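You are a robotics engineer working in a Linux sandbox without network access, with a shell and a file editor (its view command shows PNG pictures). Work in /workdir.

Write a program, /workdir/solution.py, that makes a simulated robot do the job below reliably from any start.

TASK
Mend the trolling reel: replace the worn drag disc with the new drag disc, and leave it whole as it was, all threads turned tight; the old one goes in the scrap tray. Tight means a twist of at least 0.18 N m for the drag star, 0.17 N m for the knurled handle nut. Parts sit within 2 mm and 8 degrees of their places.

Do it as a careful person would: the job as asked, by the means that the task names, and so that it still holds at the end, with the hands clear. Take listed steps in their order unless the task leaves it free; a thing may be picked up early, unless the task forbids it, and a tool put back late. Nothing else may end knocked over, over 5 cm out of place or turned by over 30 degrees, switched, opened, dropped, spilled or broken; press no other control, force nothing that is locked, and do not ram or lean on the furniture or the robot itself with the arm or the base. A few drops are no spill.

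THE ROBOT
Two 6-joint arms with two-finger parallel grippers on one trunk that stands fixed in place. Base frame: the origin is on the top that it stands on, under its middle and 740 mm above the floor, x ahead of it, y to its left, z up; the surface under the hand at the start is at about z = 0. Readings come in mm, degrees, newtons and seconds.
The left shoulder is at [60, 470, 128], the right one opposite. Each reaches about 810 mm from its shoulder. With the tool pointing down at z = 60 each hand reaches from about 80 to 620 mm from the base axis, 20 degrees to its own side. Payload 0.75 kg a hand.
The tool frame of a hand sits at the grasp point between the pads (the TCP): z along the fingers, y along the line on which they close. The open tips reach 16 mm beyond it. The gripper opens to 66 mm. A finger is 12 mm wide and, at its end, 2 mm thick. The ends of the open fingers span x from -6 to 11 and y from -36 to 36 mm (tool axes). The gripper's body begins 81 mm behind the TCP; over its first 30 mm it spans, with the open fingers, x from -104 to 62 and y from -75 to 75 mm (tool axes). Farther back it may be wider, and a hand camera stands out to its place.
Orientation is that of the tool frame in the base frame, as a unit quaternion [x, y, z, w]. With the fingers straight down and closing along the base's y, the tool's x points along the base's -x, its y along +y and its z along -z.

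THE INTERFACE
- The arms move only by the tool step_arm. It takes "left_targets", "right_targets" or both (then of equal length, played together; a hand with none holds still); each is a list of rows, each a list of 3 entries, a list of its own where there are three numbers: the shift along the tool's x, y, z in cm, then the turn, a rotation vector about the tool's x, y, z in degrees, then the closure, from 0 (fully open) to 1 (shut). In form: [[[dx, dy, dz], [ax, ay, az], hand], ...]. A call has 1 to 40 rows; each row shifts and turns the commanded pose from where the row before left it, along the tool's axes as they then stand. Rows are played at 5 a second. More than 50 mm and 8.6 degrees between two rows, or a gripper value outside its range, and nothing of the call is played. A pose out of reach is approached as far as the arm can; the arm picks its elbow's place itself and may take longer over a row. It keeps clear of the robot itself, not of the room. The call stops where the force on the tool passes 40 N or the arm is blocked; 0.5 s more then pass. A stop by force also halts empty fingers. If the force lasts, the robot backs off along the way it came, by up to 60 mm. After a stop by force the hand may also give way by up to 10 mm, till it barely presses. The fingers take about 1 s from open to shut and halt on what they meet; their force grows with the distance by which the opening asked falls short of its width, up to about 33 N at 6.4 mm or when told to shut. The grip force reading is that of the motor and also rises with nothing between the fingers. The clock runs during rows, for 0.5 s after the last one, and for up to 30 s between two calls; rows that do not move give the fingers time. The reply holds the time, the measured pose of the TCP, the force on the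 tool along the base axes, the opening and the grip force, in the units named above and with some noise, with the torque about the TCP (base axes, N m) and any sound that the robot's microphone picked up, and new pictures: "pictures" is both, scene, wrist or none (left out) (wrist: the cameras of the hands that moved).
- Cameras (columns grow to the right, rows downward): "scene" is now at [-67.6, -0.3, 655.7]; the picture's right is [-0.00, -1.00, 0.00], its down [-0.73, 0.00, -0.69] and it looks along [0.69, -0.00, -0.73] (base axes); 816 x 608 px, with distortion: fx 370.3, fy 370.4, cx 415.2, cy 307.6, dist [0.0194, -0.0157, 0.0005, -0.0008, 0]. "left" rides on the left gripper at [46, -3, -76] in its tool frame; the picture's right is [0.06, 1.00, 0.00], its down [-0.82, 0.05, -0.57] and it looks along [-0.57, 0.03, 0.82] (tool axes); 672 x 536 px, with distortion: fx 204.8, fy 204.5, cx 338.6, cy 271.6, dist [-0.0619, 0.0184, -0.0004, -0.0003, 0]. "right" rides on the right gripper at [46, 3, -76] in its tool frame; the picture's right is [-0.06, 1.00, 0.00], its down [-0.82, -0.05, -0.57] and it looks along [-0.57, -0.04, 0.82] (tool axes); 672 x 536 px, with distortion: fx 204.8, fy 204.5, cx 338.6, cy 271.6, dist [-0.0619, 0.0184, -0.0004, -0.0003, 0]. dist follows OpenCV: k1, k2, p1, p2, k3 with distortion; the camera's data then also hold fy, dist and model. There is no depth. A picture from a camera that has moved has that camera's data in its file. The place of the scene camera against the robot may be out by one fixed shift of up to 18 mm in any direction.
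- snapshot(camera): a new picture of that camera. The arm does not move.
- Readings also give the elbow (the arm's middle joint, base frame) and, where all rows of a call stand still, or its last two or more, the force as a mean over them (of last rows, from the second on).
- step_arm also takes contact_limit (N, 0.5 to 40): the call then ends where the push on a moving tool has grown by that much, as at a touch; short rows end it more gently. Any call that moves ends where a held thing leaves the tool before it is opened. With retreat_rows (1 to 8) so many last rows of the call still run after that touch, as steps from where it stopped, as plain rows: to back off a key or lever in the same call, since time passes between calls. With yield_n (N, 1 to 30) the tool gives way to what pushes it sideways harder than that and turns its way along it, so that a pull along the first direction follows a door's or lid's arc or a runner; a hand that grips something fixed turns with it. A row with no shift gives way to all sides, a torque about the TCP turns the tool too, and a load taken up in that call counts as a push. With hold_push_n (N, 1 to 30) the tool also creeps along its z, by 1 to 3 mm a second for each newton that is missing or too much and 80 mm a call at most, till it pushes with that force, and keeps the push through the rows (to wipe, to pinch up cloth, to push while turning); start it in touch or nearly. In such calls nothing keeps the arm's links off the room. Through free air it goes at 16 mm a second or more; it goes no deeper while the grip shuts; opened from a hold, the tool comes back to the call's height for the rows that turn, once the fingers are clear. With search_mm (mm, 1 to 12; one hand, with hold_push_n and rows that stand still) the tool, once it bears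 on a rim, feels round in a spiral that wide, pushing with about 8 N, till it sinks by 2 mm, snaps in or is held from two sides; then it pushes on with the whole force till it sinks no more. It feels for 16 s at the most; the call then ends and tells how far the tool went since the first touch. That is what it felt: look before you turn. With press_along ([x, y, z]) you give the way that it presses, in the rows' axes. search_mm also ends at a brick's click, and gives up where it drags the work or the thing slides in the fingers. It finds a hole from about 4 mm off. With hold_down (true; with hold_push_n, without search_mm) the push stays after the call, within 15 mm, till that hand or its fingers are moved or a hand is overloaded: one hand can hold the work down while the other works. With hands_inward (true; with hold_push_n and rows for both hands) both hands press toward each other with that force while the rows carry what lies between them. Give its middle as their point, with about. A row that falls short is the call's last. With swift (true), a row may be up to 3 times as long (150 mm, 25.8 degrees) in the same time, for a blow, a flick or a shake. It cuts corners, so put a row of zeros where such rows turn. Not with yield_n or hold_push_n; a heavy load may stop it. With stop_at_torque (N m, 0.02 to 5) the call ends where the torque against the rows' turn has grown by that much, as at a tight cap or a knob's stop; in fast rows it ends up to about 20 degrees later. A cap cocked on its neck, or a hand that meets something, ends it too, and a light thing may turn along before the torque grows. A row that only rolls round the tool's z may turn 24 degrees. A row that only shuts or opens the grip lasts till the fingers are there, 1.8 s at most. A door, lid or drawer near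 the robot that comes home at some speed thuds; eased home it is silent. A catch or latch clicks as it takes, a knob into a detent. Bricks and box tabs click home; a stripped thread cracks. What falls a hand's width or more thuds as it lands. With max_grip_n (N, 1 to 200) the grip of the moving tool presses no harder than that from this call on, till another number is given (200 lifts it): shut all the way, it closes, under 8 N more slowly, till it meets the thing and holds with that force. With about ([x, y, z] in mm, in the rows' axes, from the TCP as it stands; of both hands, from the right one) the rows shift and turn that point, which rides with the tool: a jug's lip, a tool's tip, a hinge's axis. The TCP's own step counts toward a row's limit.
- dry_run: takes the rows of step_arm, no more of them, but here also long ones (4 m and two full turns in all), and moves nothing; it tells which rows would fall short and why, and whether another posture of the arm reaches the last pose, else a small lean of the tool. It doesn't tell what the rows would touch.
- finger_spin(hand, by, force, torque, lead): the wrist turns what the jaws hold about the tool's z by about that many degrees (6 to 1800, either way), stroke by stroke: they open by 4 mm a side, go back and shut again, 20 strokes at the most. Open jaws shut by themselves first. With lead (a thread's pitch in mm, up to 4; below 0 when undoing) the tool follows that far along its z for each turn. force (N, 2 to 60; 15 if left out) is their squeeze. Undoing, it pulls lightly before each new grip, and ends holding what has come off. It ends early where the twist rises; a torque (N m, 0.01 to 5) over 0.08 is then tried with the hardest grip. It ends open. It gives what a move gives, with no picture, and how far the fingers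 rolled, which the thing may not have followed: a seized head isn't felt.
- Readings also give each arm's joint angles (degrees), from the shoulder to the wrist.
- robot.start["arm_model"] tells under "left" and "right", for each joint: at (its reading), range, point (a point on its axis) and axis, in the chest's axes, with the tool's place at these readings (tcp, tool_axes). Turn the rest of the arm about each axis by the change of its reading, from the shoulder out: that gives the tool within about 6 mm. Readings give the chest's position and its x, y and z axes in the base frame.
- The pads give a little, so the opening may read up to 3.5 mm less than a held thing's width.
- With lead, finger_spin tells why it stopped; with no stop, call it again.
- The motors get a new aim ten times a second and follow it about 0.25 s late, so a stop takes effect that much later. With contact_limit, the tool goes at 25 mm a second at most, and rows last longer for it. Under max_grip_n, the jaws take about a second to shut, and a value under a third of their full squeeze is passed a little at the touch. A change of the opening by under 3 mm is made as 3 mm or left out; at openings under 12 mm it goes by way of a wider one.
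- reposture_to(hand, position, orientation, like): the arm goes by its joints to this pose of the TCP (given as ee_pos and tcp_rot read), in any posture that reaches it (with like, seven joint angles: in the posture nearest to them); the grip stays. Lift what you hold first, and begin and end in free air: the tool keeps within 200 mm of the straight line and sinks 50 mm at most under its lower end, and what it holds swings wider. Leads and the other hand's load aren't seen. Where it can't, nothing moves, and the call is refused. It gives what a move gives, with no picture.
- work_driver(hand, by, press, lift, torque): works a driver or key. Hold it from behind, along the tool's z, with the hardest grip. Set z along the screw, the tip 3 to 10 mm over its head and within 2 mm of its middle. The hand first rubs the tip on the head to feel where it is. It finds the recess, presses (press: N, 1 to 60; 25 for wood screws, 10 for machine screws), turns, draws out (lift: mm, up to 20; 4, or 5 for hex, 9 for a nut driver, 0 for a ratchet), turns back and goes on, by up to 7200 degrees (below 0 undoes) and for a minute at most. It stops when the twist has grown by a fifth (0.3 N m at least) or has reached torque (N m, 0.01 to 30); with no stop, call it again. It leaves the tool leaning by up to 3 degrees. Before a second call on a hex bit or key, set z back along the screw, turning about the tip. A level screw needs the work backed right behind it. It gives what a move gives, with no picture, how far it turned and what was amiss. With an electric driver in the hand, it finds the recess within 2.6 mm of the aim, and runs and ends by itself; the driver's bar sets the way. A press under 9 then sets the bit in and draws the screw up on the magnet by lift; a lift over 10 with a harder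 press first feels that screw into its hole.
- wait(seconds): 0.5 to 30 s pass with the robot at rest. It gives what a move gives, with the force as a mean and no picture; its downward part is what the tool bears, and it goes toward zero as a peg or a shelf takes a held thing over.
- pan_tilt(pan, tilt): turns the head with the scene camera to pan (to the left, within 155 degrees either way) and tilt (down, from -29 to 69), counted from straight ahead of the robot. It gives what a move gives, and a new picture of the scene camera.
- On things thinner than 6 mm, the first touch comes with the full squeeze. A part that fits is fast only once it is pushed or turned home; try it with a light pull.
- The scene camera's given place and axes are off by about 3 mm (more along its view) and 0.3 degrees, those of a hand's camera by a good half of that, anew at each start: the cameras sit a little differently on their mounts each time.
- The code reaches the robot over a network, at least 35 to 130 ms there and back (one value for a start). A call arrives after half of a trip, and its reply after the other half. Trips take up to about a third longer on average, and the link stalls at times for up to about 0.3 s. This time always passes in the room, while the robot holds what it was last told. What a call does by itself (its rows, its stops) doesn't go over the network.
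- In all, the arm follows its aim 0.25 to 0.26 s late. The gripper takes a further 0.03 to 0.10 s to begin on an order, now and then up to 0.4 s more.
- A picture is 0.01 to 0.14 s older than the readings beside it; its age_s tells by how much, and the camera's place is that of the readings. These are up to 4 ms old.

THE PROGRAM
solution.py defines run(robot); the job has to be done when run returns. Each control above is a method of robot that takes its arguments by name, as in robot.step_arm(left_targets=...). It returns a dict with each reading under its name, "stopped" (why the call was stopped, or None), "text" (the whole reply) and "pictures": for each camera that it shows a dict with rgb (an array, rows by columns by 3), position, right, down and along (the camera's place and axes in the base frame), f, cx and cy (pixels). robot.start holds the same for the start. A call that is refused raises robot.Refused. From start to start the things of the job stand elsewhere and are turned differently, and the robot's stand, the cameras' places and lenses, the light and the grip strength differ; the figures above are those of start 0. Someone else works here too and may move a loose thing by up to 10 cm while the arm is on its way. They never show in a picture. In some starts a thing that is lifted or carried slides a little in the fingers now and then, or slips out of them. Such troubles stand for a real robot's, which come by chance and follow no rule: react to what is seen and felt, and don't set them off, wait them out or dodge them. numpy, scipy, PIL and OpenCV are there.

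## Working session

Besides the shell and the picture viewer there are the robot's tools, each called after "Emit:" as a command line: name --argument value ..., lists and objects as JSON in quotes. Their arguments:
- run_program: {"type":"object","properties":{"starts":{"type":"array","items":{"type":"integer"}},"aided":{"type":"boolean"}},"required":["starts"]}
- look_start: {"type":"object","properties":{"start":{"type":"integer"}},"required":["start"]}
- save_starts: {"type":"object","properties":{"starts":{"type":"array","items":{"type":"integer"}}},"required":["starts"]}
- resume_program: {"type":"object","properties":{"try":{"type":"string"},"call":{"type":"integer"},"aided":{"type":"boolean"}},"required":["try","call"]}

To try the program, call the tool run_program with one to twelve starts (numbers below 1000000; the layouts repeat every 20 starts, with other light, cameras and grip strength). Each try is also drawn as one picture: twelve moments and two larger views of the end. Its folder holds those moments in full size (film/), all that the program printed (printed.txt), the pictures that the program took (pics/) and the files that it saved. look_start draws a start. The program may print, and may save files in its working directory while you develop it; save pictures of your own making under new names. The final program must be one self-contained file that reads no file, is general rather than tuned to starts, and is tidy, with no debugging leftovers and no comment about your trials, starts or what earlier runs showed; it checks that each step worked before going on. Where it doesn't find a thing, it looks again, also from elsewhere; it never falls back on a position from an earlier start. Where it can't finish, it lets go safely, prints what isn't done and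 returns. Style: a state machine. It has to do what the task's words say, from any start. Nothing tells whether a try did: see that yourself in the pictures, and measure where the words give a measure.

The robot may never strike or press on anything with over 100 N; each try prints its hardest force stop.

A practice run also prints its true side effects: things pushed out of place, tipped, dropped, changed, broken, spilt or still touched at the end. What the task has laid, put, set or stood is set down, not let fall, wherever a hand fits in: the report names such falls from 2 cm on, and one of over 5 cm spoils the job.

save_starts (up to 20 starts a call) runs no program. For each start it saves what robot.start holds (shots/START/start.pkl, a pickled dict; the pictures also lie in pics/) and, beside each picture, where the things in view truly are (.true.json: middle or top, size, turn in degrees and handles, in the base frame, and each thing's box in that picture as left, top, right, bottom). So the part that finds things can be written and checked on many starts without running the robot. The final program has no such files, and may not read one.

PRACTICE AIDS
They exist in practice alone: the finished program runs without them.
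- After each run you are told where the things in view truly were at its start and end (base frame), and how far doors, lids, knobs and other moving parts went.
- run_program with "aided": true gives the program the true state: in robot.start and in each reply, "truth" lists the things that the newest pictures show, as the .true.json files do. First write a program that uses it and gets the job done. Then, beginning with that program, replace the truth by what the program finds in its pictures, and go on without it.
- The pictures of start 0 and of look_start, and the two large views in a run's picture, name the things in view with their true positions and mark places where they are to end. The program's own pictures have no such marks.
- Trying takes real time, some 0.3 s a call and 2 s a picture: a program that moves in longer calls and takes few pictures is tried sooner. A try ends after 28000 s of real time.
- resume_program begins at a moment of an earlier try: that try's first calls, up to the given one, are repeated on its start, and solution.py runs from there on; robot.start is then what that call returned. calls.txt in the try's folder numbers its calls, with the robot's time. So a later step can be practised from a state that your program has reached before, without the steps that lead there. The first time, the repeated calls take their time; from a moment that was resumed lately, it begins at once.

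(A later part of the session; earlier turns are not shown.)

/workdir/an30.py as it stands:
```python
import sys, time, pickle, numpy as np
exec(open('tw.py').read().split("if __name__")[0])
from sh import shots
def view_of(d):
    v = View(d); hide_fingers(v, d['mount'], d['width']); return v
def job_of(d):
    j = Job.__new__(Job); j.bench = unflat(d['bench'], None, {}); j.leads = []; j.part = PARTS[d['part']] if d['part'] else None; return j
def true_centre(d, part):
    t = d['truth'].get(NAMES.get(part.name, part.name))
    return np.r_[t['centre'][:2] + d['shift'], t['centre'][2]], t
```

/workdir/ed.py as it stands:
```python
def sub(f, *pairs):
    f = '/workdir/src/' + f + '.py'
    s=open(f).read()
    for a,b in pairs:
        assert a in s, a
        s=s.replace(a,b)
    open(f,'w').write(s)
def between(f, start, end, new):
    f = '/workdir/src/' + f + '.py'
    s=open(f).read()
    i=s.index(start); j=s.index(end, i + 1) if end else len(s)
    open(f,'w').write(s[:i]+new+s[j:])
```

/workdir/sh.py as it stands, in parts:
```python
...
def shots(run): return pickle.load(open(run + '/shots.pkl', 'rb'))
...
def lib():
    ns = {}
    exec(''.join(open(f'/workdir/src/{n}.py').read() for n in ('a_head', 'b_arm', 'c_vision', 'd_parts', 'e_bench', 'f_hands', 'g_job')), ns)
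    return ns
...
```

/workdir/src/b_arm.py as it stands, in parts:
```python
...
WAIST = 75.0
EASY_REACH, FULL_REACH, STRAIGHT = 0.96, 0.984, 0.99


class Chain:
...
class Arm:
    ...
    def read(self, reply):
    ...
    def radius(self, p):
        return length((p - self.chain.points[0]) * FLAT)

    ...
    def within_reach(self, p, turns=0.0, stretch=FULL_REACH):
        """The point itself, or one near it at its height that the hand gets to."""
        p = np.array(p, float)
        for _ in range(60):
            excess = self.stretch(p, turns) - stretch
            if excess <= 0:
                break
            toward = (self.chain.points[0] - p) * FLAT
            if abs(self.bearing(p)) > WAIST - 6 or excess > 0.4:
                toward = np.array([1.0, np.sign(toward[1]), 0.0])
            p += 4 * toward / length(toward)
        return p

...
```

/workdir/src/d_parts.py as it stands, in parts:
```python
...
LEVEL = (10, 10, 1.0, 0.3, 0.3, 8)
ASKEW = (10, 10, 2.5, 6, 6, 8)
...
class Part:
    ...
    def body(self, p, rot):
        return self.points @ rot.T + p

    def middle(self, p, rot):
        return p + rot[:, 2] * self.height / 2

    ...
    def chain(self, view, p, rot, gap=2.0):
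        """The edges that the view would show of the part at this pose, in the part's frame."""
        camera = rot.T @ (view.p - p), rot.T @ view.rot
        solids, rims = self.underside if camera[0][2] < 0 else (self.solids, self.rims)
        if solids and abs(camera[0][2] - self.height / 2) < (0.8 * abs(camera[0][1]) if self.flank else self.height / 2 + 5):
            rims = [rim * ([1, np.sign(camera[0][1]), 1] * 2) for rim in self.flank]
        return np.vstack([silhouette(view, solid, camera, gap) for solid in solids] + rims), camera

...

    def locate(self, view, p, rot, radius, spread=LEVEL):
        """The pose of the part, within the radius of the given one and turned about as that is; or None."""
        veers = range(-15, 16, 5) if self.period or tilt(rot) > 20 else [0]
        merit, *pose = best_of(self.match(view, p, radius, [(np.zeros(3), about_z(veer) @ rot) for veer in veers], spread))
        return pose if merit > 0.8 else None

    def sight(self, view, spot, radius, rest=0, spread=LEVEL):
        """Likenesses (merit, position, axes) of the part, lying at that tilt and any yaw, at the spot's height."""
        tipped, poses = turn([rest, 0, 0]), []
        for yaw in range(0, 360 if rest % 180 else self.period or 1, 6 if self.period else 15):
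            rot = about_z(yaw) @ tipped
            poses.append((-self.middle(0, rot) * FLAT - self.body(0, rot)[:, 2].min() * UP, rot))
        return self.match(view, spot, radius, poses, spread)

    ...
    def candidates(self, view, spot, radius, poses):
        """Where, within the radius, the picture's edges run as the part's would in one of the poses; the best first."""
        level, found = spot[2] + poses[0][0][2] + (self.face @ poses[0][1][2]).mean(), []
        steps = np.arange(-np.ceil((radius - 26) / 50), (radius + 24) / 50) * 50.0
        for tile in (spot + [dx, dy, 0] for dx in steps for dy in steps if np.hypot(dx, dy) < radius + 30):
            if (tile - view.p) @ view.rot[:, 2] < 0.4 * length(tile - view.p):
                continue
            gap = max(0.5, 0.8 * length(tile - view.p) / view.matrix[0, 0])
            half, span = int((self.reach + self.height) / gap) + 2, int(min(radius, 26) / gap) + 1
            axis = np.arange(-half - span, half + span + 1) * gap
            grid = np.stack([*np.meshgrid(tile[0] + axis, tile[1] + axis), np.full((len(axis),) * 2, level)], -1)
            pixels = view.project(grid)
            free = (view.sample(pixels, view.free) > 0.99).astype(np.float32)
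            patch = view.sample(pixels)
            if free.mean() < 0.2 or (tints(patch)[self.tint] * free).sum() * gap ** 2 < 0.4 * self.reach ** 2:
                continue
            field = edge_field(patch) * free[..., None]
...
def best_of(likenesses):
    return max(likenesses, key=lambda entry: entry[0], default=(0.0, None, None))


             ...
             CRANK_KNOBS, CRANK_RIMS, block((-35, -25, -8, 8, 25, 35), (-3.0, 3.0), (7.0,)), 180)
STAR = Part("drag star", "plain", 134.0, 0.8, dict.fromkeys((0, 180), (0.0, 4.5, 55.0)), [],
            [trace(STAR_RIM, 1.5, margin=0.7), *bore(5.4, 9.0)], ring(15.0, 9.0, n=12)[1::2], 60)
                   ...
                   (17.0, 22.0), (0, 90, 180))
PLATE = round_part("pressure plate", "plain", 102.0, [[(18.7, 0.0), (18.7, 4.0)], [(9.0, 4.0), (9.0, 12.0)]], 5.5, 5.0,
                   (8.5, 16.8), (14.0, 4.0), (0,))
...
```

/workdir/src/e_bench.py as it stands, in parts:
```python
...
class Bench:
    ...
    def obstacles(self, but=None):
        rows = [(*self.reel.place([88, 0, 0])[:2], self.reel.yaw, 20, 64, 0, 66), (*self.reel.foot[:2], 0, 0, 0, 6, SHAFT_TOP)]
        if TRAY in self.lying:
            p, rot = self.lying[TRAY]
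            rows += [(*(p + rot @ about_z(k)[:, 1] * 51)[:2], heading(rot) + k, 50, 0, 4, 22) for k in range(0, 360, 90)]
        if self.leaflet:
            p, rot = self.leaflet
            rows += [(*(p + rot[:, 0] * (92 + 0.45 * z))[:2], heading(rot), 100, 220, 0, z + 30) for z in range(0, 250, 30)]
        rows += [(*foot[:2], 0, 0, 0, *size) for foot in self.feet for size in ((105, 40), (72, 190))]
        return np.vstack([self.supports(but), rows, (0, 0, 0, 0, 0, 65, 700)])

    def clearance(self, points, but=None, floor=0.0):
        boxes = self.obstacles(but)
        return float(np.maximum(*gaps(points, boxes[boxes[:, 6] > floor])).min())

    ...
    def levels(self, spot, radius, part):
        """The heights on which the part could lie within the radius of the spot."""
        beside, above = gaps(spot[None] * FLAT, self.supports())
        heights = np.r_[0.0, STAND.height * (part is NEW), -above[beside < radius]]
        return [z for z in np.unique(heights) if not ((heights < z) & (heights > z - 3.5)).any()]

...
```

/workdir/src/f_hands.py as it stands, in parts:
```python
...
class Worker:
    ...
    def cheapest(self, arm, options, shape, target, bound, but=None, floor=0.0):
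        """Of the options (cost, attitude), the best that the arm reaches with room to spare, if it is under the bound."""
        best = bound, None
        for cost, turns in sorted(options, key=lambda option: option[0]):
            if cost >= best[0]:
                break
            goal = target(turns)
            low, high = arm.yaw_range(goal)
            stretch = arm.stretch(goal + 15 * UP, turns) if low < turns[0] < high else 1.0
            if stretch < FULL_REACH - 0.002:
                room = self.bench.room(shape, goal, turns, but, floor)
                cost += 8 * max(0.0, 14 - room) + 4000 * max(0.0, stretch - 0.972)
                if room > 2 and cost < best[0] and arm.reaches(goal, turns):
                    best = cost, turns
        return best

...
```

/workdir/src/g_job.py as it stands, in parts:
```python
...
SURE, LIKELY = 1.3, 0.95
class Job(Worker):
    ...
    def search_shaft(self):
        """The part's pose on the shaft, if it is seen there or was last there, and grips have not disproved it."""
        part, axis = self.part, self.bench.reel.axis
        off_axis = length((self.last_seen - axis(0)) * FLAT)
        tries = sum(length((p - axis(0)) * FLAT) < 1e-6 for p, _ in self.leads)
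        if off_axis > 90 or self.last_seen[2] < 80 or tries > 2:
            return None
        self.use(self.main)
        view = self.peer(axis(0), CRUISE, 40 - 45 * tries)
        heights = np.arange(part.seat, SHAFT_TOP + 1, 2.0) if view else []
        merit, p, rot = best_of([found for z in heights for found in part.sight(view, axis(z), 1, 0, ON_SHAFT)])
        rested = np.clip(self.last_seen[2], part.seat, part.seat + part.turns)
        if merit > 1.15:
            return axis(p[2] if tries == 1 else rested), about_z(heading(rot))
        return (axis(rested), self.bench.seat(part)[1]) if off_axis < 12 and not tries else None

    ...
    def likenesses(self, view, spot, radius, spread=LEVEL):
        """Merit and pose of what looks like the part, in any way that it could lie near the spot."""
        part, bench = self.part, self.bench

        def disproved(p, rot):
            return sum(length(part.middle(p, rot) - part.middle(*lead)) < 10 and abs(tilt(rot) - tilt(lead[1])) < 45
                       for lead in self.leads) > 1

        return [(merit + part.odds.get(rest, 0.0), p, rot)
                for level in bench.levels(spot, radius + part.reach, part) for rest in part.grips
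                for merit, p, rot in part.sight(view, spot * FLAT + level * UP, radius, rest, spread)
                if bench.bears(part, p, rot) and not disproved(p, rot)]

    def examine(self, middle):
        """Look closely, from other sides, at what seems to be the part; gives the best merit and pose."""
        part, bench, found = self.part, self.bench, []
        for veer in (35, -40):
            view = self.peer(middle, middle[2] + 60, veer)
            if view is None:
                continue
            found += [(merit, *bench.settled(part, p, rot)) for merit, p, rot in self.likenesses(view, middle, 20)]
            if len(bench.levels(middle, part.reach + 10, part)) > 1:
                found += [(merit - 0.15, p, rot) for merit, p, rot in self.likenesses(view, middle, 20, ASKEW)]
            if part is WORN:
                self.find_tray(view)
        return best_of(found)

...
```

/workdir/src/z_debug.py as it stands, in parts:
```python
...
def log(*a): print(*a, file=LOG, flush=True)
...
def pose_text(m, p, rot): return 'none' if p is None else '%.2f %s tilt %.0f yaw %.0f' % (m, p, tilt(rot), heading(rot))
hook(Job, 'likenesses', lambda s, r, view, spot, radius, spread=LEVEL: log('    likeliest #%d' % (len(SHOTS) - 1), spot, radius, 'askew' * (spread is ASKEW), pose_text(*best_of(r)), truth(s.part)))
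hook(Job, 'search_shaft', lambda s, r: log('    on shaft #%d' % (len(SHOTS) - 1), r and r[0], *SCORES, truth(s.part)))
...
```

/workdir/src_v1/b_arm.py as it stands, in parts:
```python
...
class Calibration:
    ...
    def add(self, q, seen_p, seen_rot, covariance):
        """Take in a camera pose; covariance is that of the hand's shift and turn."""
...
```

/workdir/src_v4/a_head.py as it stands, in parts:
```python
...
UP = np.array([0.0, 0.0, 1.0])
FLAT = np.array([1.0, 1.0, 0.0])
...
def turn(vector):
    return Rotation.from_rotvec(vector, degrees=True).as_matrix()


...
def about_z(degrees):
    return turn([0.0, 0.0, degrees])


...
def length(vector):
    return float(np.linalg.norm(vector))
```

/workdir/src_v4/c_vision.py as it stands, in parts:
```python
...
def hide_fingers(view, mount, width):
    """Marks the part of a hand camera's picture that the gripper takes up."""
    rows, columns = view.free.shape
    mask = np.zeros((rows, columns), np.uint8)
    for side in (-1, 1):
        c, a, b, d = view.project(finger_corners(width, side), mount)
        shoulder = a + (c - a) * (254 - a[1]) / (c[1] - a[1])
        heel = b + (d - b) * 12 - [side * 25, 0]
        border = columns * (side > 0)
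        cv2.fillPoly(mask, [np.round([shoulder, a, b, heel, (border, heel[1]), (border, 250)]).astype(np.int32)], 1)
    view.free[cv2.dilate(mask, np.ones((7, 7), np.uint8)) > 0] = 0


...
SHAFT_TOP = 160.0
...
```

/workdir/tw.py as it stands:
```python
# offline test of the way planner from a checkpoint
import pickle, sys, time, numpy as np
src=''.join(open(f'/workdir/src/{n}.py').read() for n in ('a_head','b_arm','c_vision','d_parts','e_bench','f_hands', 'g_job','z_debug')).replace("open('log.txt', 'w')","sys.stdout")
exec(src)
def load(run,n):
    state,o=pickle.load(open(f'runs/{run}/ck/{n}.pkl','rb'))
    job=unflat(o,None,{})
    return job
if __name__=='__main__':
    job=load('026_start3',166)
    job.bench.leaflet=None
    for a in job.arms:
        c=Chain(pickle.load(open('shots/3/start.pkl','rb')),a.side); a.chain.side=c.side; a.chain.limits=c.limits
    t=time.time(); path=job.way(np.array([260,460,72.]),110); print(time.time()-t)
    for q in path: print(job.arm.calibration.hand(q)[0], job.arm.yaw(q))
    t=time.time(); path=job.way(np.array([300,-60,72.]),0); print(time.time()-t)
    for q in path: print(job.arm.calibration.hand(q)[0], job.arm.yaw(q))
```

```bash
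cd /workdir; cat > e11.py <<'E'
from ed import *
sub('b_arm',
("EASY_REACH, FULL_REACH, STRAIGHT = 0.96, 0.984, 0.99\n","EASY_REACH, FULL_REACH, STRAIGHT = 0.96, 0.984, 0.99\nLEAST_RADIUS = 170.0\n"),
("""        p = np.array(p, float)
        for _ in range(60):
""","""        p = p + (p - self.chain.points[0]) * FLAT * max(0.0, LEAST_RADIUS / self.radius(p) - 1)
        for _ in range(60):
"""))
sub('c_vision',("    view.free[cv2.dilate(mask,","    mask[480:] = 1\n    view.free[cv2.dilate(mask,"))
sub('d_parts',
("""        tipped, poses = turn([rest, 0, 0]), []
        for yaw in range(0, 360 if rest % 180 else self.period or 1, 6 if self.period else 15):
            rot = about_z(yaw) @ tipped
            poses.append((-self.middle(0, rot) * FLAT - self.body(0, rot)[:, 2].min() * UP, rot))
""","""        spins = np.arange(4) * self.period / 4 if self.period and rest and rest not in self.grips else [0]
        yaws = range(0, 360 if rest % 180 else self.period or 1, 6 if self.period and len(spins) == 1 else 15)
        rots = [about_z(yaw) @ turn([rest, 0, 0]) @ about_z(spin) for yaw in yaws for spin in spins]
        poses = [(-self.middle(0, rot) * FLAT - self.body(0, rot)[:, 2].min() * UP, rot) for rot in rots]
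"""),
("            gap = max(0.5, 0.8 * length(tile - view.p) / view.matrix[0, 0])\n","            gap = max(0.5, 0.8 * length(tile - view.p) / view.matrix[0, 0], self.reach / 60)\n"),
)
sub('e_bench',("(*self.reel.foot[:2], 0, 0, 0, 6, SHAFT_TOP)","(*self.reel.foot[:2], 0, 0, 0, 12, SHAFT_TOP)"))
sub('f_hands',("if room > 2 and","if room > 3 and"))
sub('g_job',
("off_axis > 90 or","off_axis > 60 or"),
("""            if len(bench.levels(middle, part.reach + 10, part)) > 1:
                found += [(merit - 0.15, p, rot) for merit, p, rot in self.likenesses(view, middle, 20, ASKEW)]
""","""            if bench.clearance(middle[None] * FLAT) < part.reach + 10:
                found += [(merit - 0.15, p, rot) for merit, p, rot in self.likenesses(view, middle, 20, ASKEW)]
                if best_of(found)[0] < SURE:
                    leaning = [22, 45, 67] + [135, 158] * (180 in part.grips)
                    found += [(merit - 0.2, p, rot) for merit, p, rot in self.likenesses(view, middle, 20, ASKEW, leaning)]
"""),
("radius, spread=LEVEL):\n        \"\"\"Merit and pose of what","radius, spread=LEVEL, tilts=None):\n        \"\"\"Merit and pose of what"),
("for level in bench.levels(spot, radius + part.reach, part) for rest in part.grips","for level in bench.levels(spot, radius + part.reach / 2, part) for rest in tilts or part.grips"),
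)
sub('z_debug',("lambda s, r, view, spot, radius, spread=LEVEL: log('    likeliest #%d' % (len(SHOTS) - 1), spot, radius, 'askew' * (spread is ASKEW),","lambda s, r, view, spot, radius, spread=LEVEL, tilts=None: log('    likeliest #%d' % (len(SHOTS) - 1), spot, radius, 'leaning' if tilts else 'askew' * (spread is ASKEW),"))
E
python e11.py; cat > an39.py <<'E'
exec(open('an30.py').read())
import re
def test(run, part, n=8, after='DROP'):
    L=open(f'runs/{run}/log.txt').read(); L=L[L.index('DROP '+part):]
    S=shots('runs/'+run); k=0; seen=set()
    for m in re.finditer(r'likeliest #(\d+) \[([^\]]*)\] (\d+) .*?true \[([^\]]*)\] yaw (\S+) tilt (\d+)',L):
        i=int(m[1]); spot=np.array(m[2].split(),float); r=int(m[3]); t=np.array(m[4].split(),float)
        if i in seen or length((spot-t)*FLAT)>r+15: continue
        seen.add(i); d=S[i]; v=view_of(d); j=job_of(d); t0=time.time()
        print(run,i,part,'true',t,'tilt',m[6]); j.likenesses(v,spot,r)
        if r==20: j.likenesses(v,spot,r,ASKEW); j.likenesses(v,spot,r,ASKEW,[22,45,67]+[135,158]*(180 in j.part.grips))
        print('   %.1f s'%(time.time()-t0)); k+=1
        if k>=n: break
test('032_start43','drag star',4); test('032_start44','crank',4); test('032_start46','drag star',3); test('032_start46','pressure plate',3)
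E
python an39.py | sed 's/likeliest #-1//' | cut -c1-130
```

```text
032_start43 20 drag star true [378.4 316.  -10. ] tilt 48
     [379.9 314.7   0. ] 70  1.05 [380.6 315.5  19.6] tilt 180 yaw 10 
   2.0 s
032_start43 21 drag star true [378.4 316.  -10. ] tilt 48
     [380.6 315.5  15.1] 20  0.83 [385.  311.1   8.3] tilt 180 yaw 4 
     [380.6 315.5  15.1] 20 askew 0.89 [382.4 311.1  -0.4] tilt 20 yaw 1 
     [380.6 315.5  15.1] 20 leaning 1.26 [377.6 318.1  21.8] tilt 45 yaw 115 
   3.1 s
032_start43 22 drag star true [378.4 316.  -10. ] tilt 48
     [380.6 315.5  15.1] 20  1.24 [380.1 316.    1.9] tilt 0 yaw 3 
     [380.6 315.5  15.1] 20 askew 1.34 [384.2 316.1  11.5] tilt 12 yaw 6 
     [380.6 315.5  15.1] 20 leaning 1.49 [378.7 317.4  21.3] tilt 46 yaw 115 
   3.1 s
032_start43 48 drag star true [378.4 316.  -10. ] tilt 48
     [380.1 316.    0. ] 70  1.07 [380.8 315.4  19.9] tilt 180 yaw 11 
   2.1 s
032_start44 111 crank true [419.4 199.    0. ] tilt 53
     [417.7 178.    9.5] 20  1.50 [405.9 199.3  12. ] tilt 92 yaw 90 
     [417.7 178.    9.5] 20 askew 1.59 [406.4 200.   14.2] tilt 91 yaw 91 
     [417.7 178.    9.5] 20 leaning 1.46 [408.  199.2   7.5] tilt 57 yaw 89 
   3.4 s
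032_start44 112 crank true [419.4 199.    0. ] tilt 53
     [417.7 178.    9.5] 20  1.42 [407.5 199.5  18.1] tilt 92 yaw 90 
     [417.7 178.    9.5] 20 askew 1.41 [406.  199.7  13.1] tilt 85 yaw 87 
     [417.7 178.    9.5] 20 leaning 1.46 [408.6 199.2   9.5] tilt 57 yaw 90 
   3.4 s
032_start44 113 crank true [419.4 199.    0. ] tilt 53
     [420.9 199.3   0. ] 70  1.52 [407.4 198.7  17.5] tilt 92 yaw 90 
   10.5 s
032_start44 114 crank true [419.4 199.    0. ] tilt 53
     [422.4 198.7  17. ] 20  1.59 [406.9 198.7  18.8] tilt 92 yaw 90 
     [422.4 198.7  17. ] 20 askew 1.59 [406.7 198.6  18. ] tilt 93 yaw 90 
     [422.4 198.7  17. ] 20 leaning 1.28 [409.1 199.1   7.9] tilt 53 yaw 89 
   3.4 s
032_start46 26 drag star true [356.4 444.   -2. ] tilt 22
     [364.6 443.9   0. ] 70  1.36 [356.1 449.3  15.8] tilt 0 yaw 53 
   2.1 s
032_start46 27 drag star true [356.4 444.   -2. ] tilt 22
     [356.1 449.3  20.3] 20  1.08 [362.  451.8   0.1] tilt 0 yaw 53 
     [356.1 449.3  20.3] 20 askew 1.37 [358.4 445.7  15.8] tilt 22 yaw 50 
     [356.1 449.3  20.3] 20 leaning 1.17 [359.4 454.2  17.5] tilt 46 yaw -6 
   3.8 s
032_start46 28 drag star true [356.4 444.   -2. ] tilt 22
     [356.1 449.3  20.3] 20  1.29 [356.6 451.2  15.1] tilt 0 yaw 54 
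     [356.1 449.3  20.3] 20 askew 1.41 [361.8 449.    5.8] tilt 14 yaw 56 
     [356.1 449.3  20.3] 20 leaning 1.29 [361.3 449.7   8.2] tilt 16 yaw -5 
   3.8 s
032_start46 103 pressure plate true [383.4 251.    0. ] tilt 0
     [386.3 251.1   0. ] 70  1.65 [386.6 253.3   9.4] tilt 180 yaw -2 
   4.2 s
032_start46 104 pressure plate true [383.4 251.    0. ] tilt 0
     [386.6 253.3   3.4] 20  1.35 [385.7 251.9   0.3] tilt 0 yaw -1 
     [386.6 253.3   3.4] 20 askew 1.34 [385.7 252.1   0.6] tilt 1 yaw -1 
     [386.6 253.3   3.4] 20 leaning 1.39 [385.4 252.8  11. ] tilt 166 yaw 164 
   0.6 s
032_start46 105 pressure plate true [383.4 251.    0. ] tilt 0
     [386.6 253.3   3.4] 20  1.63 [387.6 252.5  10. ] tilt 180 yaw 1 
     [386.6 253.3   3.4] 20 askew 1.69 [386.2 251.9   1.9] tilt 6 yaw -1 
     [386.6 253.3   3.4] 20 leaning 1.65 [388.  252.3  12.7] tilt 171 yaw -166 
   0.6 s
```

```bash
cd /workdir; ls; cat b.sh; wc -l src/*.py; cat src/a_head.py src/b_arm.py
```

```text
__pycache__
an1.py
an10.py
an11.py
an12.py
an13.py
an2.py
an20.py
an21.py
an3.py
an30.py
an31.py
an32.py
an33.py
an34.py
an35.py
an36.py
an37.py
an38.py
an39.py
an4.py
an5.py
an6.py
an7.py
an8.py
an9.py
b.sh
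base.py
cam.py
e1.py
e10.py
e11.py
e2.py
e3.py
e4.py
e5.py
e6.py
e7.py
e8.py
e9.py
ed.py
fit0.pkl
fit0.py
kin.py
lg.sh
mont.py
pics
r.sh
runs
sh.py
shots
sl.sh
solution.py
src
src_v1
src_v2
src_v3
src_v4
start0
t1.py
t2.py
tw.py
v
v_layouts.txt
#!/bin/bash
cd /workdir; f=""; for x in "$@"; do f="$f src/$x.py"; done; cat src/a_head.py src/b_arm.py src/c_vision.py src/d_parts.py src/e_bench.py src/f_hands.py src/g_job.py $f > solution.py; python -m py_compile solution.py
    69 src/a_head.py
   411 src/b_arm.py
   340 src/c_vision.py
   227 src/d_parts.py
   130 src/e_bench.py
   305 src/f_hands.py
   571 src/g_job.py
    24 src/x1.py
    17 src/x10.py
     7 src/x11.py
    25 src/x12.py
    25 src/x13.py
    27 src/x14.py
    19 src/x15.py
    20 src/x2.py
    41 src/x3.py
    13 src/x4.py
    25 src/x5.py
    25 src/x6.py
    26 src/x7.py
     9 src/x8.py
    14 src/x9.py
    68 src/x_common.py
     1 src/y_cfg.py
   120 src/z_debug.py
  2559 total
import cv2
import numpy as np
from scipy.spatial.transform import Rotation

DOWN = np.diag([-1.0, 1.0, -1.0])
UP = np.array([0.0, 0.0, 1.0])
FLAT = np.array([1.0, 1.0, 0.0])
TIP = 16.0
PAD = 3.0
FULL_OPENING = 66.0


class Trouble(Exception):
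    """A step did not work."""


def turn(vector):
    return Rotation.from_rotvec(vector, degrees=True).as_matrix()


def angles(matrix):
    return Rotation.from_matrix(matrix).as_rotvec(degrees=True)


def about_z(degrees):
    return turn([0.0, 0.0, degrees])


def wrap(degrees, period=360.0):
    return (degrees + period / 2) % period - period / 2


def attitude(turns):
    """A hand's attitude: its yaw, then its lean about the level x and y. A number alone is a yaw without lean."""
    return np.r_[turns, 0.0, 0.0][:3]


def hand_axes(turns):
    yaw, *lean = attitude(turns)
    return about_z(yaw) @ turn([*lean, 0.0]) @ DOWN


def tips_at(point, turns):
    """Where the TCP has to be for the middle between the fingertips to be at the point."""
    return point - hand_axes(turns) @ [PAD, 0.0, TIP]


def heading(rot):
    return float(np.degrees(np.arctan2(rot[1, 0], rot[0, 0])))


def tilt(rot):
    return float(np.degrees(np.arccos(np.clip(rot[2, 2], -1, 1))))


def lever(arm):
    """How the end of a lever shifts for each degree that it is turned about x, y and z."""
    return np.cross(np.eye(3), arm).T * np.pi / 180


def square_up(matrix):
    u, _, v = np.linalg.svd(matrix)
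    return u @ v


def length(vector):
    return float(np.linalg.norm(vector))


# ---------------------------------------------------------------- the arm

JOINTS = [0, 1, 3, 4, 5, 6]
WAIST = 75.0
EASY_REACH, FULL_REACH, STRAIGHT = 0.96, 0.984, 0.99
LEAST_RADIUS = 170.0


class Chain:
    """The arm's nominal geometry."""

    def __init__(self, start, side):
        model = start["arm_model"][side]
        chest = np.array(start["chest position"])
        chest[:2] = np.where(abs(chest[:2]) < 1, 0, chest[:2])
        self.home = np.array(model["at"])[JOINTS]
        self.limits = np.array(model["range"])[JOINTS] + [3, -3]
        self.limits[0] = np.clip(self.limits[0], -WAIST, WAIST)
        self.points = np.array(model["point"])[JOINTS] + chest
        axes = np.array(model["axis"])[JOINTS]
        self.axes = axes / np.linalg.norm(axes, axis=1)[:, None]
        self.tcp = np.array(model["tcp"]) + chest
        self.tool = square_up(np.array(model["tool_axes"]).T)

    def links(self, q):
        turns = turn(self.axes * (q - self.home)[:, None])
        rot, shift = np.eye(3), np.zeros(3)
        points, axes = np.empty((6, 3)), np.empty((6, 3))
        for i in range(6):
            points[i], axes[i] = rot @ self.points[i] + shift, rot @ self.axes[i]
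            rot = rot @ turns[i]
            shift = points[i] - rot @ self.points[i]
        return rot @ self.tcp + shift, rot @ self.tool, points, axes

    def pose(self, q):
        return self.links(q)[:2]

    def jacobian(self, q):
        p, _, points, axes = self.links(q)
        return np.vstack([np.cross(axes, p - points).T * np.pi / 180, axes.T])

    def weight(self, q):
        """Gravity's torque on shoulder and elbow, about a usual value."""
        p, _, points, axes = self.links(q)
        middles = np.array([0.35 * points[1] + 0.65 * points[2], (points[2] + points[4]) / 2, (points[4] + p) / 2])
        loads = np.outer([7.8e-3, 7.4e-3, 7.1e-3], -UP)
        return np.array([np.cross(middles - points[1], loads).sum(0) @ axes[1] - 5.5,
                         np.cross(middles[1:] - points[2], loads[1:]).sum(0) @ axes[2] - 3.4])

    def stretch(self, wrist):
        """How straight the arm is with its wrist at that point: 1 at the end of its reach."""
        return length(wrist - self.points[1]) / np.linalg.norm(np.diff(self.points[[1, 2, 4]], axis=0), axis=1).sum()

    def solve(self, p, rot, q, pose=None):
        """Joint angles near q that give the pose, or None."""
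        q = np.array(q, float)
        for _ in range(40):
            p_now, rot_now = (pose or self.pose)(q)
            error = np.r_[p - p_now, angles(rot @ rot_now.T)]
            if abs(error).max() < 0.01:
                return q
            step = np.linalg.lstsq(self.jacobian(q), error, rcond=1e-6)[0]
            q += step * min(1.0, 15.0 / abs(step).max())
        return None


class Calibration:
    """Where hand and camera truly are for given joint readings, learnt from views of the reel and from touch.

    Terms: turn and shift of the arm's foot, joint offsets, joint gains, sag of shoulder and elbow,
    shift and turn of the camera on its mount, and how far red and wood spread in its pictures.
    """

    SPREAD = np.r_[0.8, 0.8, 2.0, 15, 15, 3, 2.5, 1.0, 1.0, 2.5, 2.5, 3.0, [0.4] * 6, 0.15, 0.2,
                   [1.8] * 3, [0.2] * 3, 0.4, 0.4]
    UNMODELLED = np.array([0.3, 0.3, 0.4, 0.08, 0.08, 0.06])

    def __init__(self, chain, mount):
        self.chain, self.mount = chain, mount
        self.terms = np.r_[np.zeros(len(self.SPREAD) - 2), -0.3, -0.3]
        self.prior, self.spread = self.terms.copy(), self.SPREAD.copy()
        self.views, self.touches, self.shifts = [], [], []
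        self.anchors, self.weights = np.zeros((0, 3)), np.zeros((0, 6))

    def _hand(self, q):
        x = self.terms
        true_q = q + x[6:12] + x[12:18] * (q - self.chain.home) / 57.3
        true_q[1:3] += x[18:20] * self.chain.weight(q)
        p, rot = self.chain.pose(true_q)
        foot, lean = self.chain.points[0], turn(x[:3])
        return foot + x[3:6] + lean @ (p - foot), lean @ rot

    def _kernel(self, a, b):
        return np.exp(-((a[:, None] - b[None]) ** 2).sum(-1) / (2 * 90.0 ** 2))

    def hand(self, q):
        p, rot = self._hand(q)
        rest = self._kernel(p[None], self.anchors)[0] @ self.weights
        return p + rest[:3], turn(rest[3:]) @ rot

    def mounted(self):
        return self.mount[0] + self.terms[20:23], turn(self.terms[23:26]) @ self.mount[1]

    def camera(self, q):
        p, rot = self.hand(q)
        offset, tilt = self.mounted()
        return p + rot @ offset, rot @ tilt

    def add_fingers(self, view, width):
        """Take in where a picture shows the open fingers, which tells how the camera sits."""
        shift = camera_shift(view, self.mount, width)
        if shift is not None:
            self.shifts.append(shift)
            self.prior[20:23] = self.terms[20:23] = np.median(self.shifts, axis=0)
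            self.spread[20:23] = 0.3, 0.25, 0.9

    def add_view(self, q, camera_p, camera_rot, covariance, spill):
        """Take in a camera pose; covariance is that of the hand's shift and turn, spill their change with the colours'."""
        rot = camera_rot @ self.mount[1].T
        offset = rot @ self.mount[0]
        optics = np.hstack([np.vstack([rot, np.zeros((3, 3))]), np.vstack([lever(-offset) @ rot, rot]), -spill])
        twins = [i for i, view in enumerate(self.views) if abs(view[0] - q).max() < 4]
        if len(twins) > 1:
            del self.views[twins[0]]
        self.views = self.views[-45:] + [(q.copy(), camera_p - offset, rot, covariance, optics)]
        self._update()

    def add_touch(self, q, height):
        """Take in the TCP's true height."""
        p, rot = self.hand(q)
        self.touches.append((q.copy(), np.r_[p[:2], height], rot, np.diag([50, 50, 0.15, 20, 20, 20]) ** 2, np.zeros((6, 8))))
        self._update()

    def _update(self):
        sights = self.touches + self.views
        n = len(sights)
        self.anchors = np.array([self._hand(sight[0])[0] for sight in sights])
        field = np.kron(self._kernel(self.anchors, self.anchors), np.diag(self.UNMODELLED ** 2))
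        trust = np.ones(n)
        for _ in range(2 if n < 4 else 1):
            misses, slopes = zip(*(self._linearise(*sight) for sight in sights))
            slope = np.vstack(slopes)
            gap = np.concatenate(misses) + slope @ (self.terms - self.prior)
            for _ in range(4):
                total = field + (slope * self.spread ** 2) @ slope.T
                for i, sight in enumerate(sights):
                    total[6 * i:6 * i + 6, 6 * i:6 * i + 6] += sight[3] / trust[i]
                alpha = np.linalg.solve(total, gap)
                scores = np.array([a @ sight[3] @ a / t ** 2 for a, sight, t in zip(alpha.reshape(n, 6), sights, trust)])
                trust = np.minimum(1.0, 10.0 / np.maximum(scores, 1e-6))
            self.terms = self.prior + self.spread ** 2 * (slope.T @ alpha)
        self.weights = alpha.reshape(n, 6) * self.UNMODELLED ** 2

    def _linearise(self, q, seen_p, seen_rot, _, optics):
        p, rot = self._hand(q)
        jac = self.chain.jacobian(q + self.terms[6:12])
        miss = np.r_[seen_p - p, angles(seen_rot @ rot.T)] - optics @ self.terms[20:]
        return miss, np.hstack([np.vstack([lever(p - self.chain.points[0]), np.eye(3)]), np.eye(6, 3),
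                                jac, jac * (q - self.chain.home) / 57.3, jac[:, 1:3] * self.chain.weight(q), optics])


class Friction:
    """Per joint: reading = command + bias + sag * load - slack * direction, learnt as the arm moves."""

    def __init__(self):
        self.x = np.array([[0, 0.22, 0], [0.45, 0.58, 0.2], [0, 0.47, 0], [0, 0.3, 0], [0, 0.2, 0], [0, 0.36, 0]])
        self.cov = np.array([np.diag([0.3, 0.08, 0.06]) ** 2 for _ in range(6)])
        self.cov[[0, 3, 4, 5], 2, 2] = 0

    @staticmethod
    def _rows(load, direction):
        return np.c_[np.ones(6), -direction, [0, load[0], load[1], 0, 0, 0]]

    def lag(self, load, direction):
        return (self._rows(load, direction) * self.x).sum(1)

    def learn(self, load, direction, lag, moved):
        rows = self._rows(load, direction)
        for j in range(6):
            self.cov[j, 0, 0] += 0.03 ** 2
            surprise = lag[j] - rows[j] @ self.x[j]
            if moved[j] or surprise * direction[j] < 0:
                gain = self.cov[j] @ rows[j] / (rows[j] @ self.cov[j] @ rows[j] + 0.1 ** 2)
                self.x[j] += gain * surprise
                self.cov[j] -= np.outer(gain, rows[j] @ self.cov[j])
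        self.x[:, 1] = np.clip(self.x[:, 1], 0.05, 1.2)

    def doubt(self):
        self.cov[:, 0, 0] += 0.4 ** 2


class Arm:
    """One arm, moved by true poses of its TCP."""

    def __init__(self, robot, side):
        self.robot, self.side = robot, side
        self.chain = Chain(robot.start, side)
        self.friction = Friction()
        self.closure = 1 - robot.start[side + "_gripper_width"] / FULL_OPENING
        self.closure = min(1.0, max(0.0, self.closure))
        self.load = self.hold = None
        self.grip, self.calibrated = 0.0, False
        self.idle_twists, self.sounds = [], []
        self.read(robot.start)
        self.command = self.q.copy()
        self.heading = np.zeros(6)
        p, rot = self.chain.pose(self.q)
        picture = robot.start["pictures"].get(side) or robot.snapshot(camera=side)["pictures"][side]
        view = View(picture)
        self.calibration = Calibration(self.chain, (rot.T @ (view.p - p), rot.T @ view.rot))
        self.aim = attitude(self.yaw())

    def read(self, reply):
        self.reply = reply
        rough = np.array(reply[self.side + "_joint angles"])[JOINTS]
        p, rot = self.chain.pose(rough)
        read_rot = Rotation.from_quat(reply[self.side + "_tcp_rot"]).as_matrix()
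        error = np.r_[np.array(reply[self.side + "_ee_pos"]) - p, angles(read_rot @ rot.T), np.zeros(6)]
        scale = np.r_[[10.0] * 3, [20.0] * 3, [25.0] * 6]
        system = np.vstack([self.chain.jacobian(rough), np.eye(6)]) * scale[:, None]
        self.q = rough + np.linalg.lstsq(system, error * scale, rcond=None)[0]
        self.width = reply[self.side + "_gripper_width"]
        self.force = np.array(reply.get(self.side + "_mean force", reply[self.side + "_wrist_force"]))
        self.twist = float(np.array(reply[self.side + "_moment"]) @ read_rot[:, 2])

    def pose(self):
        return self.calibration.hand(self.q)

    def position(self):
        return self.pose()[0]

    def attitude(self):
        """The hand's attitude. Its yaw is not wrapped: it follows the wrist's roll through its whole range."""
        _, _, points, axes = self.chain.links(self.q)
        rough = self.bearing(points[4]) + self.q[5] * np.sign(axes[5, 2])
        rot = self.pose()[1] @ DOWN
        _, _, z, w = Rotation.from_matrix(rot).as_quat()
        yaw = rough + wrap(np.degrees(2 * np.arctan2(z, w)) - rough)
        return np.r_[yaw, angles(about_z(-yaw) @ rot)[:2]]

    def yaw(self):
        return float(self.attitude()[0])

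    def bearing(self, p):
        reach = p - self.chain.points[0]
        return float(np.degrees(np.arctan2(reach[1], reach[0])))

    def radius(self, p):
        return length((p - self.chain.points[0]) * FLAT)

    def stretch(self, p, turns=0.0):
        """How straight the arm is with the TCP at p; above 1 where the waist does not get there."""
        foot, x = self.chain.points[0], self.calibration.terms
        wrist = p - hand_axes(turns)[:, 2] * length(self.chain.tcp - self.chain.points[4])
        wrist = foot + (wrist - foot - x[3:6]) @ turn(x[:3])
        return self.chain.stretch(wrist) + (abs(self.bearing(wrist) * self.chain.axes[0, 2] - x[6]) > WAIST - 0.7)

    def within_reach(self, p, turns=0.0, stretch=FULL_REACH):
        """The point itself, or one near it at its height that the hand gets to."""
        p = p + (p - self.chain.points[0]) * FLAT * max(0.0, LEAST_RADIUS / self.radius(p) - 1)
        for _ in range(60):
            excess = self.stretch(p, turns) - stretch
            if excess <= 0:
                break
            toward = (self.chain.points[0] - p) * FLAT
            if abs(self.bearing(p)) > WAIST - 6 or excess > 0.4:
                toward = np.array([1.0, np.sign(toward[1]), 0.0])
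            p += 4 * toward / length(toward)
        return p

    def yaw_range(self, p):
        """The least and the greatest yaw that the wrist's roll allows with the hand at p."""
        return self.bearing(p) - 160.0, self.bearing(p) + 160.0

    def joints_for(self, p, rot, near=None):
        q = self.chain.solve(np.asarray(p, float), rot, self.q if near is None else near, self.calibration.hand)
        if q is None or (q < self.chain.limits[:, 0]).any() or (q > self.chain.limits[:, 1]).any():
            return None
        return q if self.chain.stretch(self.chain.links(q)[2][4]) < STRAIGHT else None

    def reaches(self, p, turns):
        bearing, axes = self.bearing(p), self.chain.axes
        near = np.array([bearing * np.sign(axes[0, 2]), 10, 70, 0, 60, (turns[0] - bearing) * np.sign(axes[5, 2])])
        return self.joints_for(p, hand_axes(turns), near) is not None

    def rebase(self):
        """After a call that moved the command by itself: take it to lie where the arm is."""
        self.heading = np.zeros(6)
        self.command = self.q - self.friction.lag(self.chain.weight(self.q), self.heading)
        self.friction.doubt()

    def play(self, commands, still=0, **options):
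        """Run joint commands as rows of step_arm; tells whether all were run to the end."""
        rows = []
        for command in commands:
            (p0, rot0), (p1, rot1) = self.chain.pose(self.command), self.chain.pose(command)
            swing = angles(rot0.T @ rot1)
            n = int(max(1, np.ceil(length(p1 - p0) / 48), np.ceil(length(swing) / 8.4)))
            for i in range(n):
                shift = (rot0 @ turn(swing * i / n)).T @ (p1 - p0) / n
                rows.append([(shift / 10).tolist(), (swing / n).tolist(), self.closure])
            self.command = command
        rows += [[[0, 0, 0], [0, 0, 0], self.closure]] * still
        while rows:
            batch, rows = rows[:40], rows[40:]
            if not self.step(batch, **options):
                return False
        return True

    def step(self, rows, **options):
        self.read(self.robot.step_arm(**{self.side + "_targets": rows}, **options))
        self.sounds += [line for line in self.reply["text"].splitlines() if line.startswith("heard")]
        done = not (self.reply["stopped"] or any("out of reach" in key for key in self.reply))
        if not done:
            self.rebase()
        if self.load and self.width < self.grip - 4:
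            raise Trouble("the %s has slipped" % self.load.name)
        return done

    def line(self, poses, speed=150.0):
        """Joint angles, one set a row, along straight lines through poses given as position and attitude."""
        last, q, path = np.r_[self.position(), self.attitude()], self.q, []
        for pose in poses:
            n = int(max(1, np.ceil(length((pose - last)[:3]) * 5 / speed), np.ceil(length((pose - last)[3:]) / 8.4)))
            for between in np.linspace(last, pose, n + 1)[1:]:
                q = self.joints_for(between[:3], hand_axes(between[3:]), q)
                if q is None:
                    return None
                path.append(q)
            last = pose
        return path

    def follow(self, path, free=True, still=1, **options):
        before, last, commands = self.q, self.q, []
        for q in path:
            self.heading = np.where(abs(q - last) > 0.02, np.sign(q - last), self.heading * (last is not before))
            commands.append(q - self.friction.lag(self.chain.weight(q), self.heading))
            last = q
        heading = self.heading
        done = self.play(commands, still, **options)
        if done and free:
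            recent = path[-4] if len(path) > 3 else before
            moved = ((self.q - recent) * heading > 0.12) & ((path[-1] - recent) * heading > 0)
            self.friction.learn(self.chain.weight(self.q), heading, self.q - self.command, moved)
        return done

    def move(self, p, turns=None, speed=60.0, **options):
        """Go straight to p; the attitude stays the one last aimed at, unless another is given."""
        self.aim = self.aim if turns is None else attitude(turns)
        path = self.line([np.r_[p, self.aim]], speed)
        if path is None:
            raise Trouble("a pose is out of the %s arm's reach" % self.side)
        return self.follow(path, **options)

    def lift(self, rise, **options):
        return self.move(self.within_reach(self.position() + rise * UP, self.aim), **options)

    def settle(self, p, within=0.4, tries=4, height=1.0):
        """Close in on a pose in free air; the last bit is made up by the waist and the wrist."""
        rot = hand_axes(self.aim)
        for _ in range(tries):
            p_now, rot_now = self.pose()
            error = np.r_[p - p_now, angles(rot @ rot_now.T)]
            if length(error[:2]) < within and abs(error[2]) < height and length(error[3:5]) < 0.8 and abs(error[5]) < 1:
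                return True
            scale = np.array([10, 10, 2.5 / height, 4, 4, 2])
            system = np.vstack([self.chain.jacobian(self.q) * scale[:, None], np.diag([0.5, 5, 4, 3, 0.5, 0.5])])
            step = np.linalg.lstsq(system, np.r_[error * scale, np.zeros(6)], rcond=None)[0]
            if not self.follow([self.q + np.where(abs(step) > 0.025, step, 0)]):
                break
        return False

    def roll(self, degrees, rise=0.0, step=23.0, still=0, **options):
        """Turn the hand about the middle of its pads (above zero: anticlockwise from above) while it rises."""
        n = int(max(1, np.ceil(abs(degrees) / step)))
        rows = [[[0, 0, -rise / n / 10], [0, 0, -degrees / n], self.closure]] * n
        rows += [[[0, 0, 0], [0, 0, 0], self.closure]] * still
        p, rot = self.chain.pose(self.command)
        turned = rot @ about_z(-degrees)
        near = self.command + np.r_[np.zeros(5), degrees * np.sign(self.chain.links(self.q)[3][5, 2])]
        self.command = self.chain.solve(p - rot[:, 2] * rise + (rot - turned)[:, 0] * PAD, turned, near)
        done = self.step(rows, about=[PAD, 0, 0], **options)
        self.aim = attitude(self.yaw())
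        if not self.load and abs(degrees) > 90:
            self.idle_twists.append(abs(self.twist))
        return done

    def set_opening(self, width, **options):
        self.closure = float(np.clip(1 - width / FULL_OPENING, 0, 1))
        self.play([], still=2, **options)

    def still_holds(self):
        """Let the fingers finish closing, and see whether there is anything between them."""
        self.grip = 0.0
        self.play([], still=4)
        self.grip, self.load = self.width, self.load if self.width > 3 else None
        return self.load is not None

    def held(self):
        """The pose of the part in the fingers."""
        p, rot = self.pose()
        return p + rot @ self.hold[0], rot @ self.hold[1]

    def picture(self):
        reply = self.robot.snapshot(camera=self.side)
        view = View(reply["pictures"][self.side])
        view.p, view.rot = self.calibration.camera(self.q)
        hide_fingers(view, self.calibration.mounted(), self.width)
        return view
```

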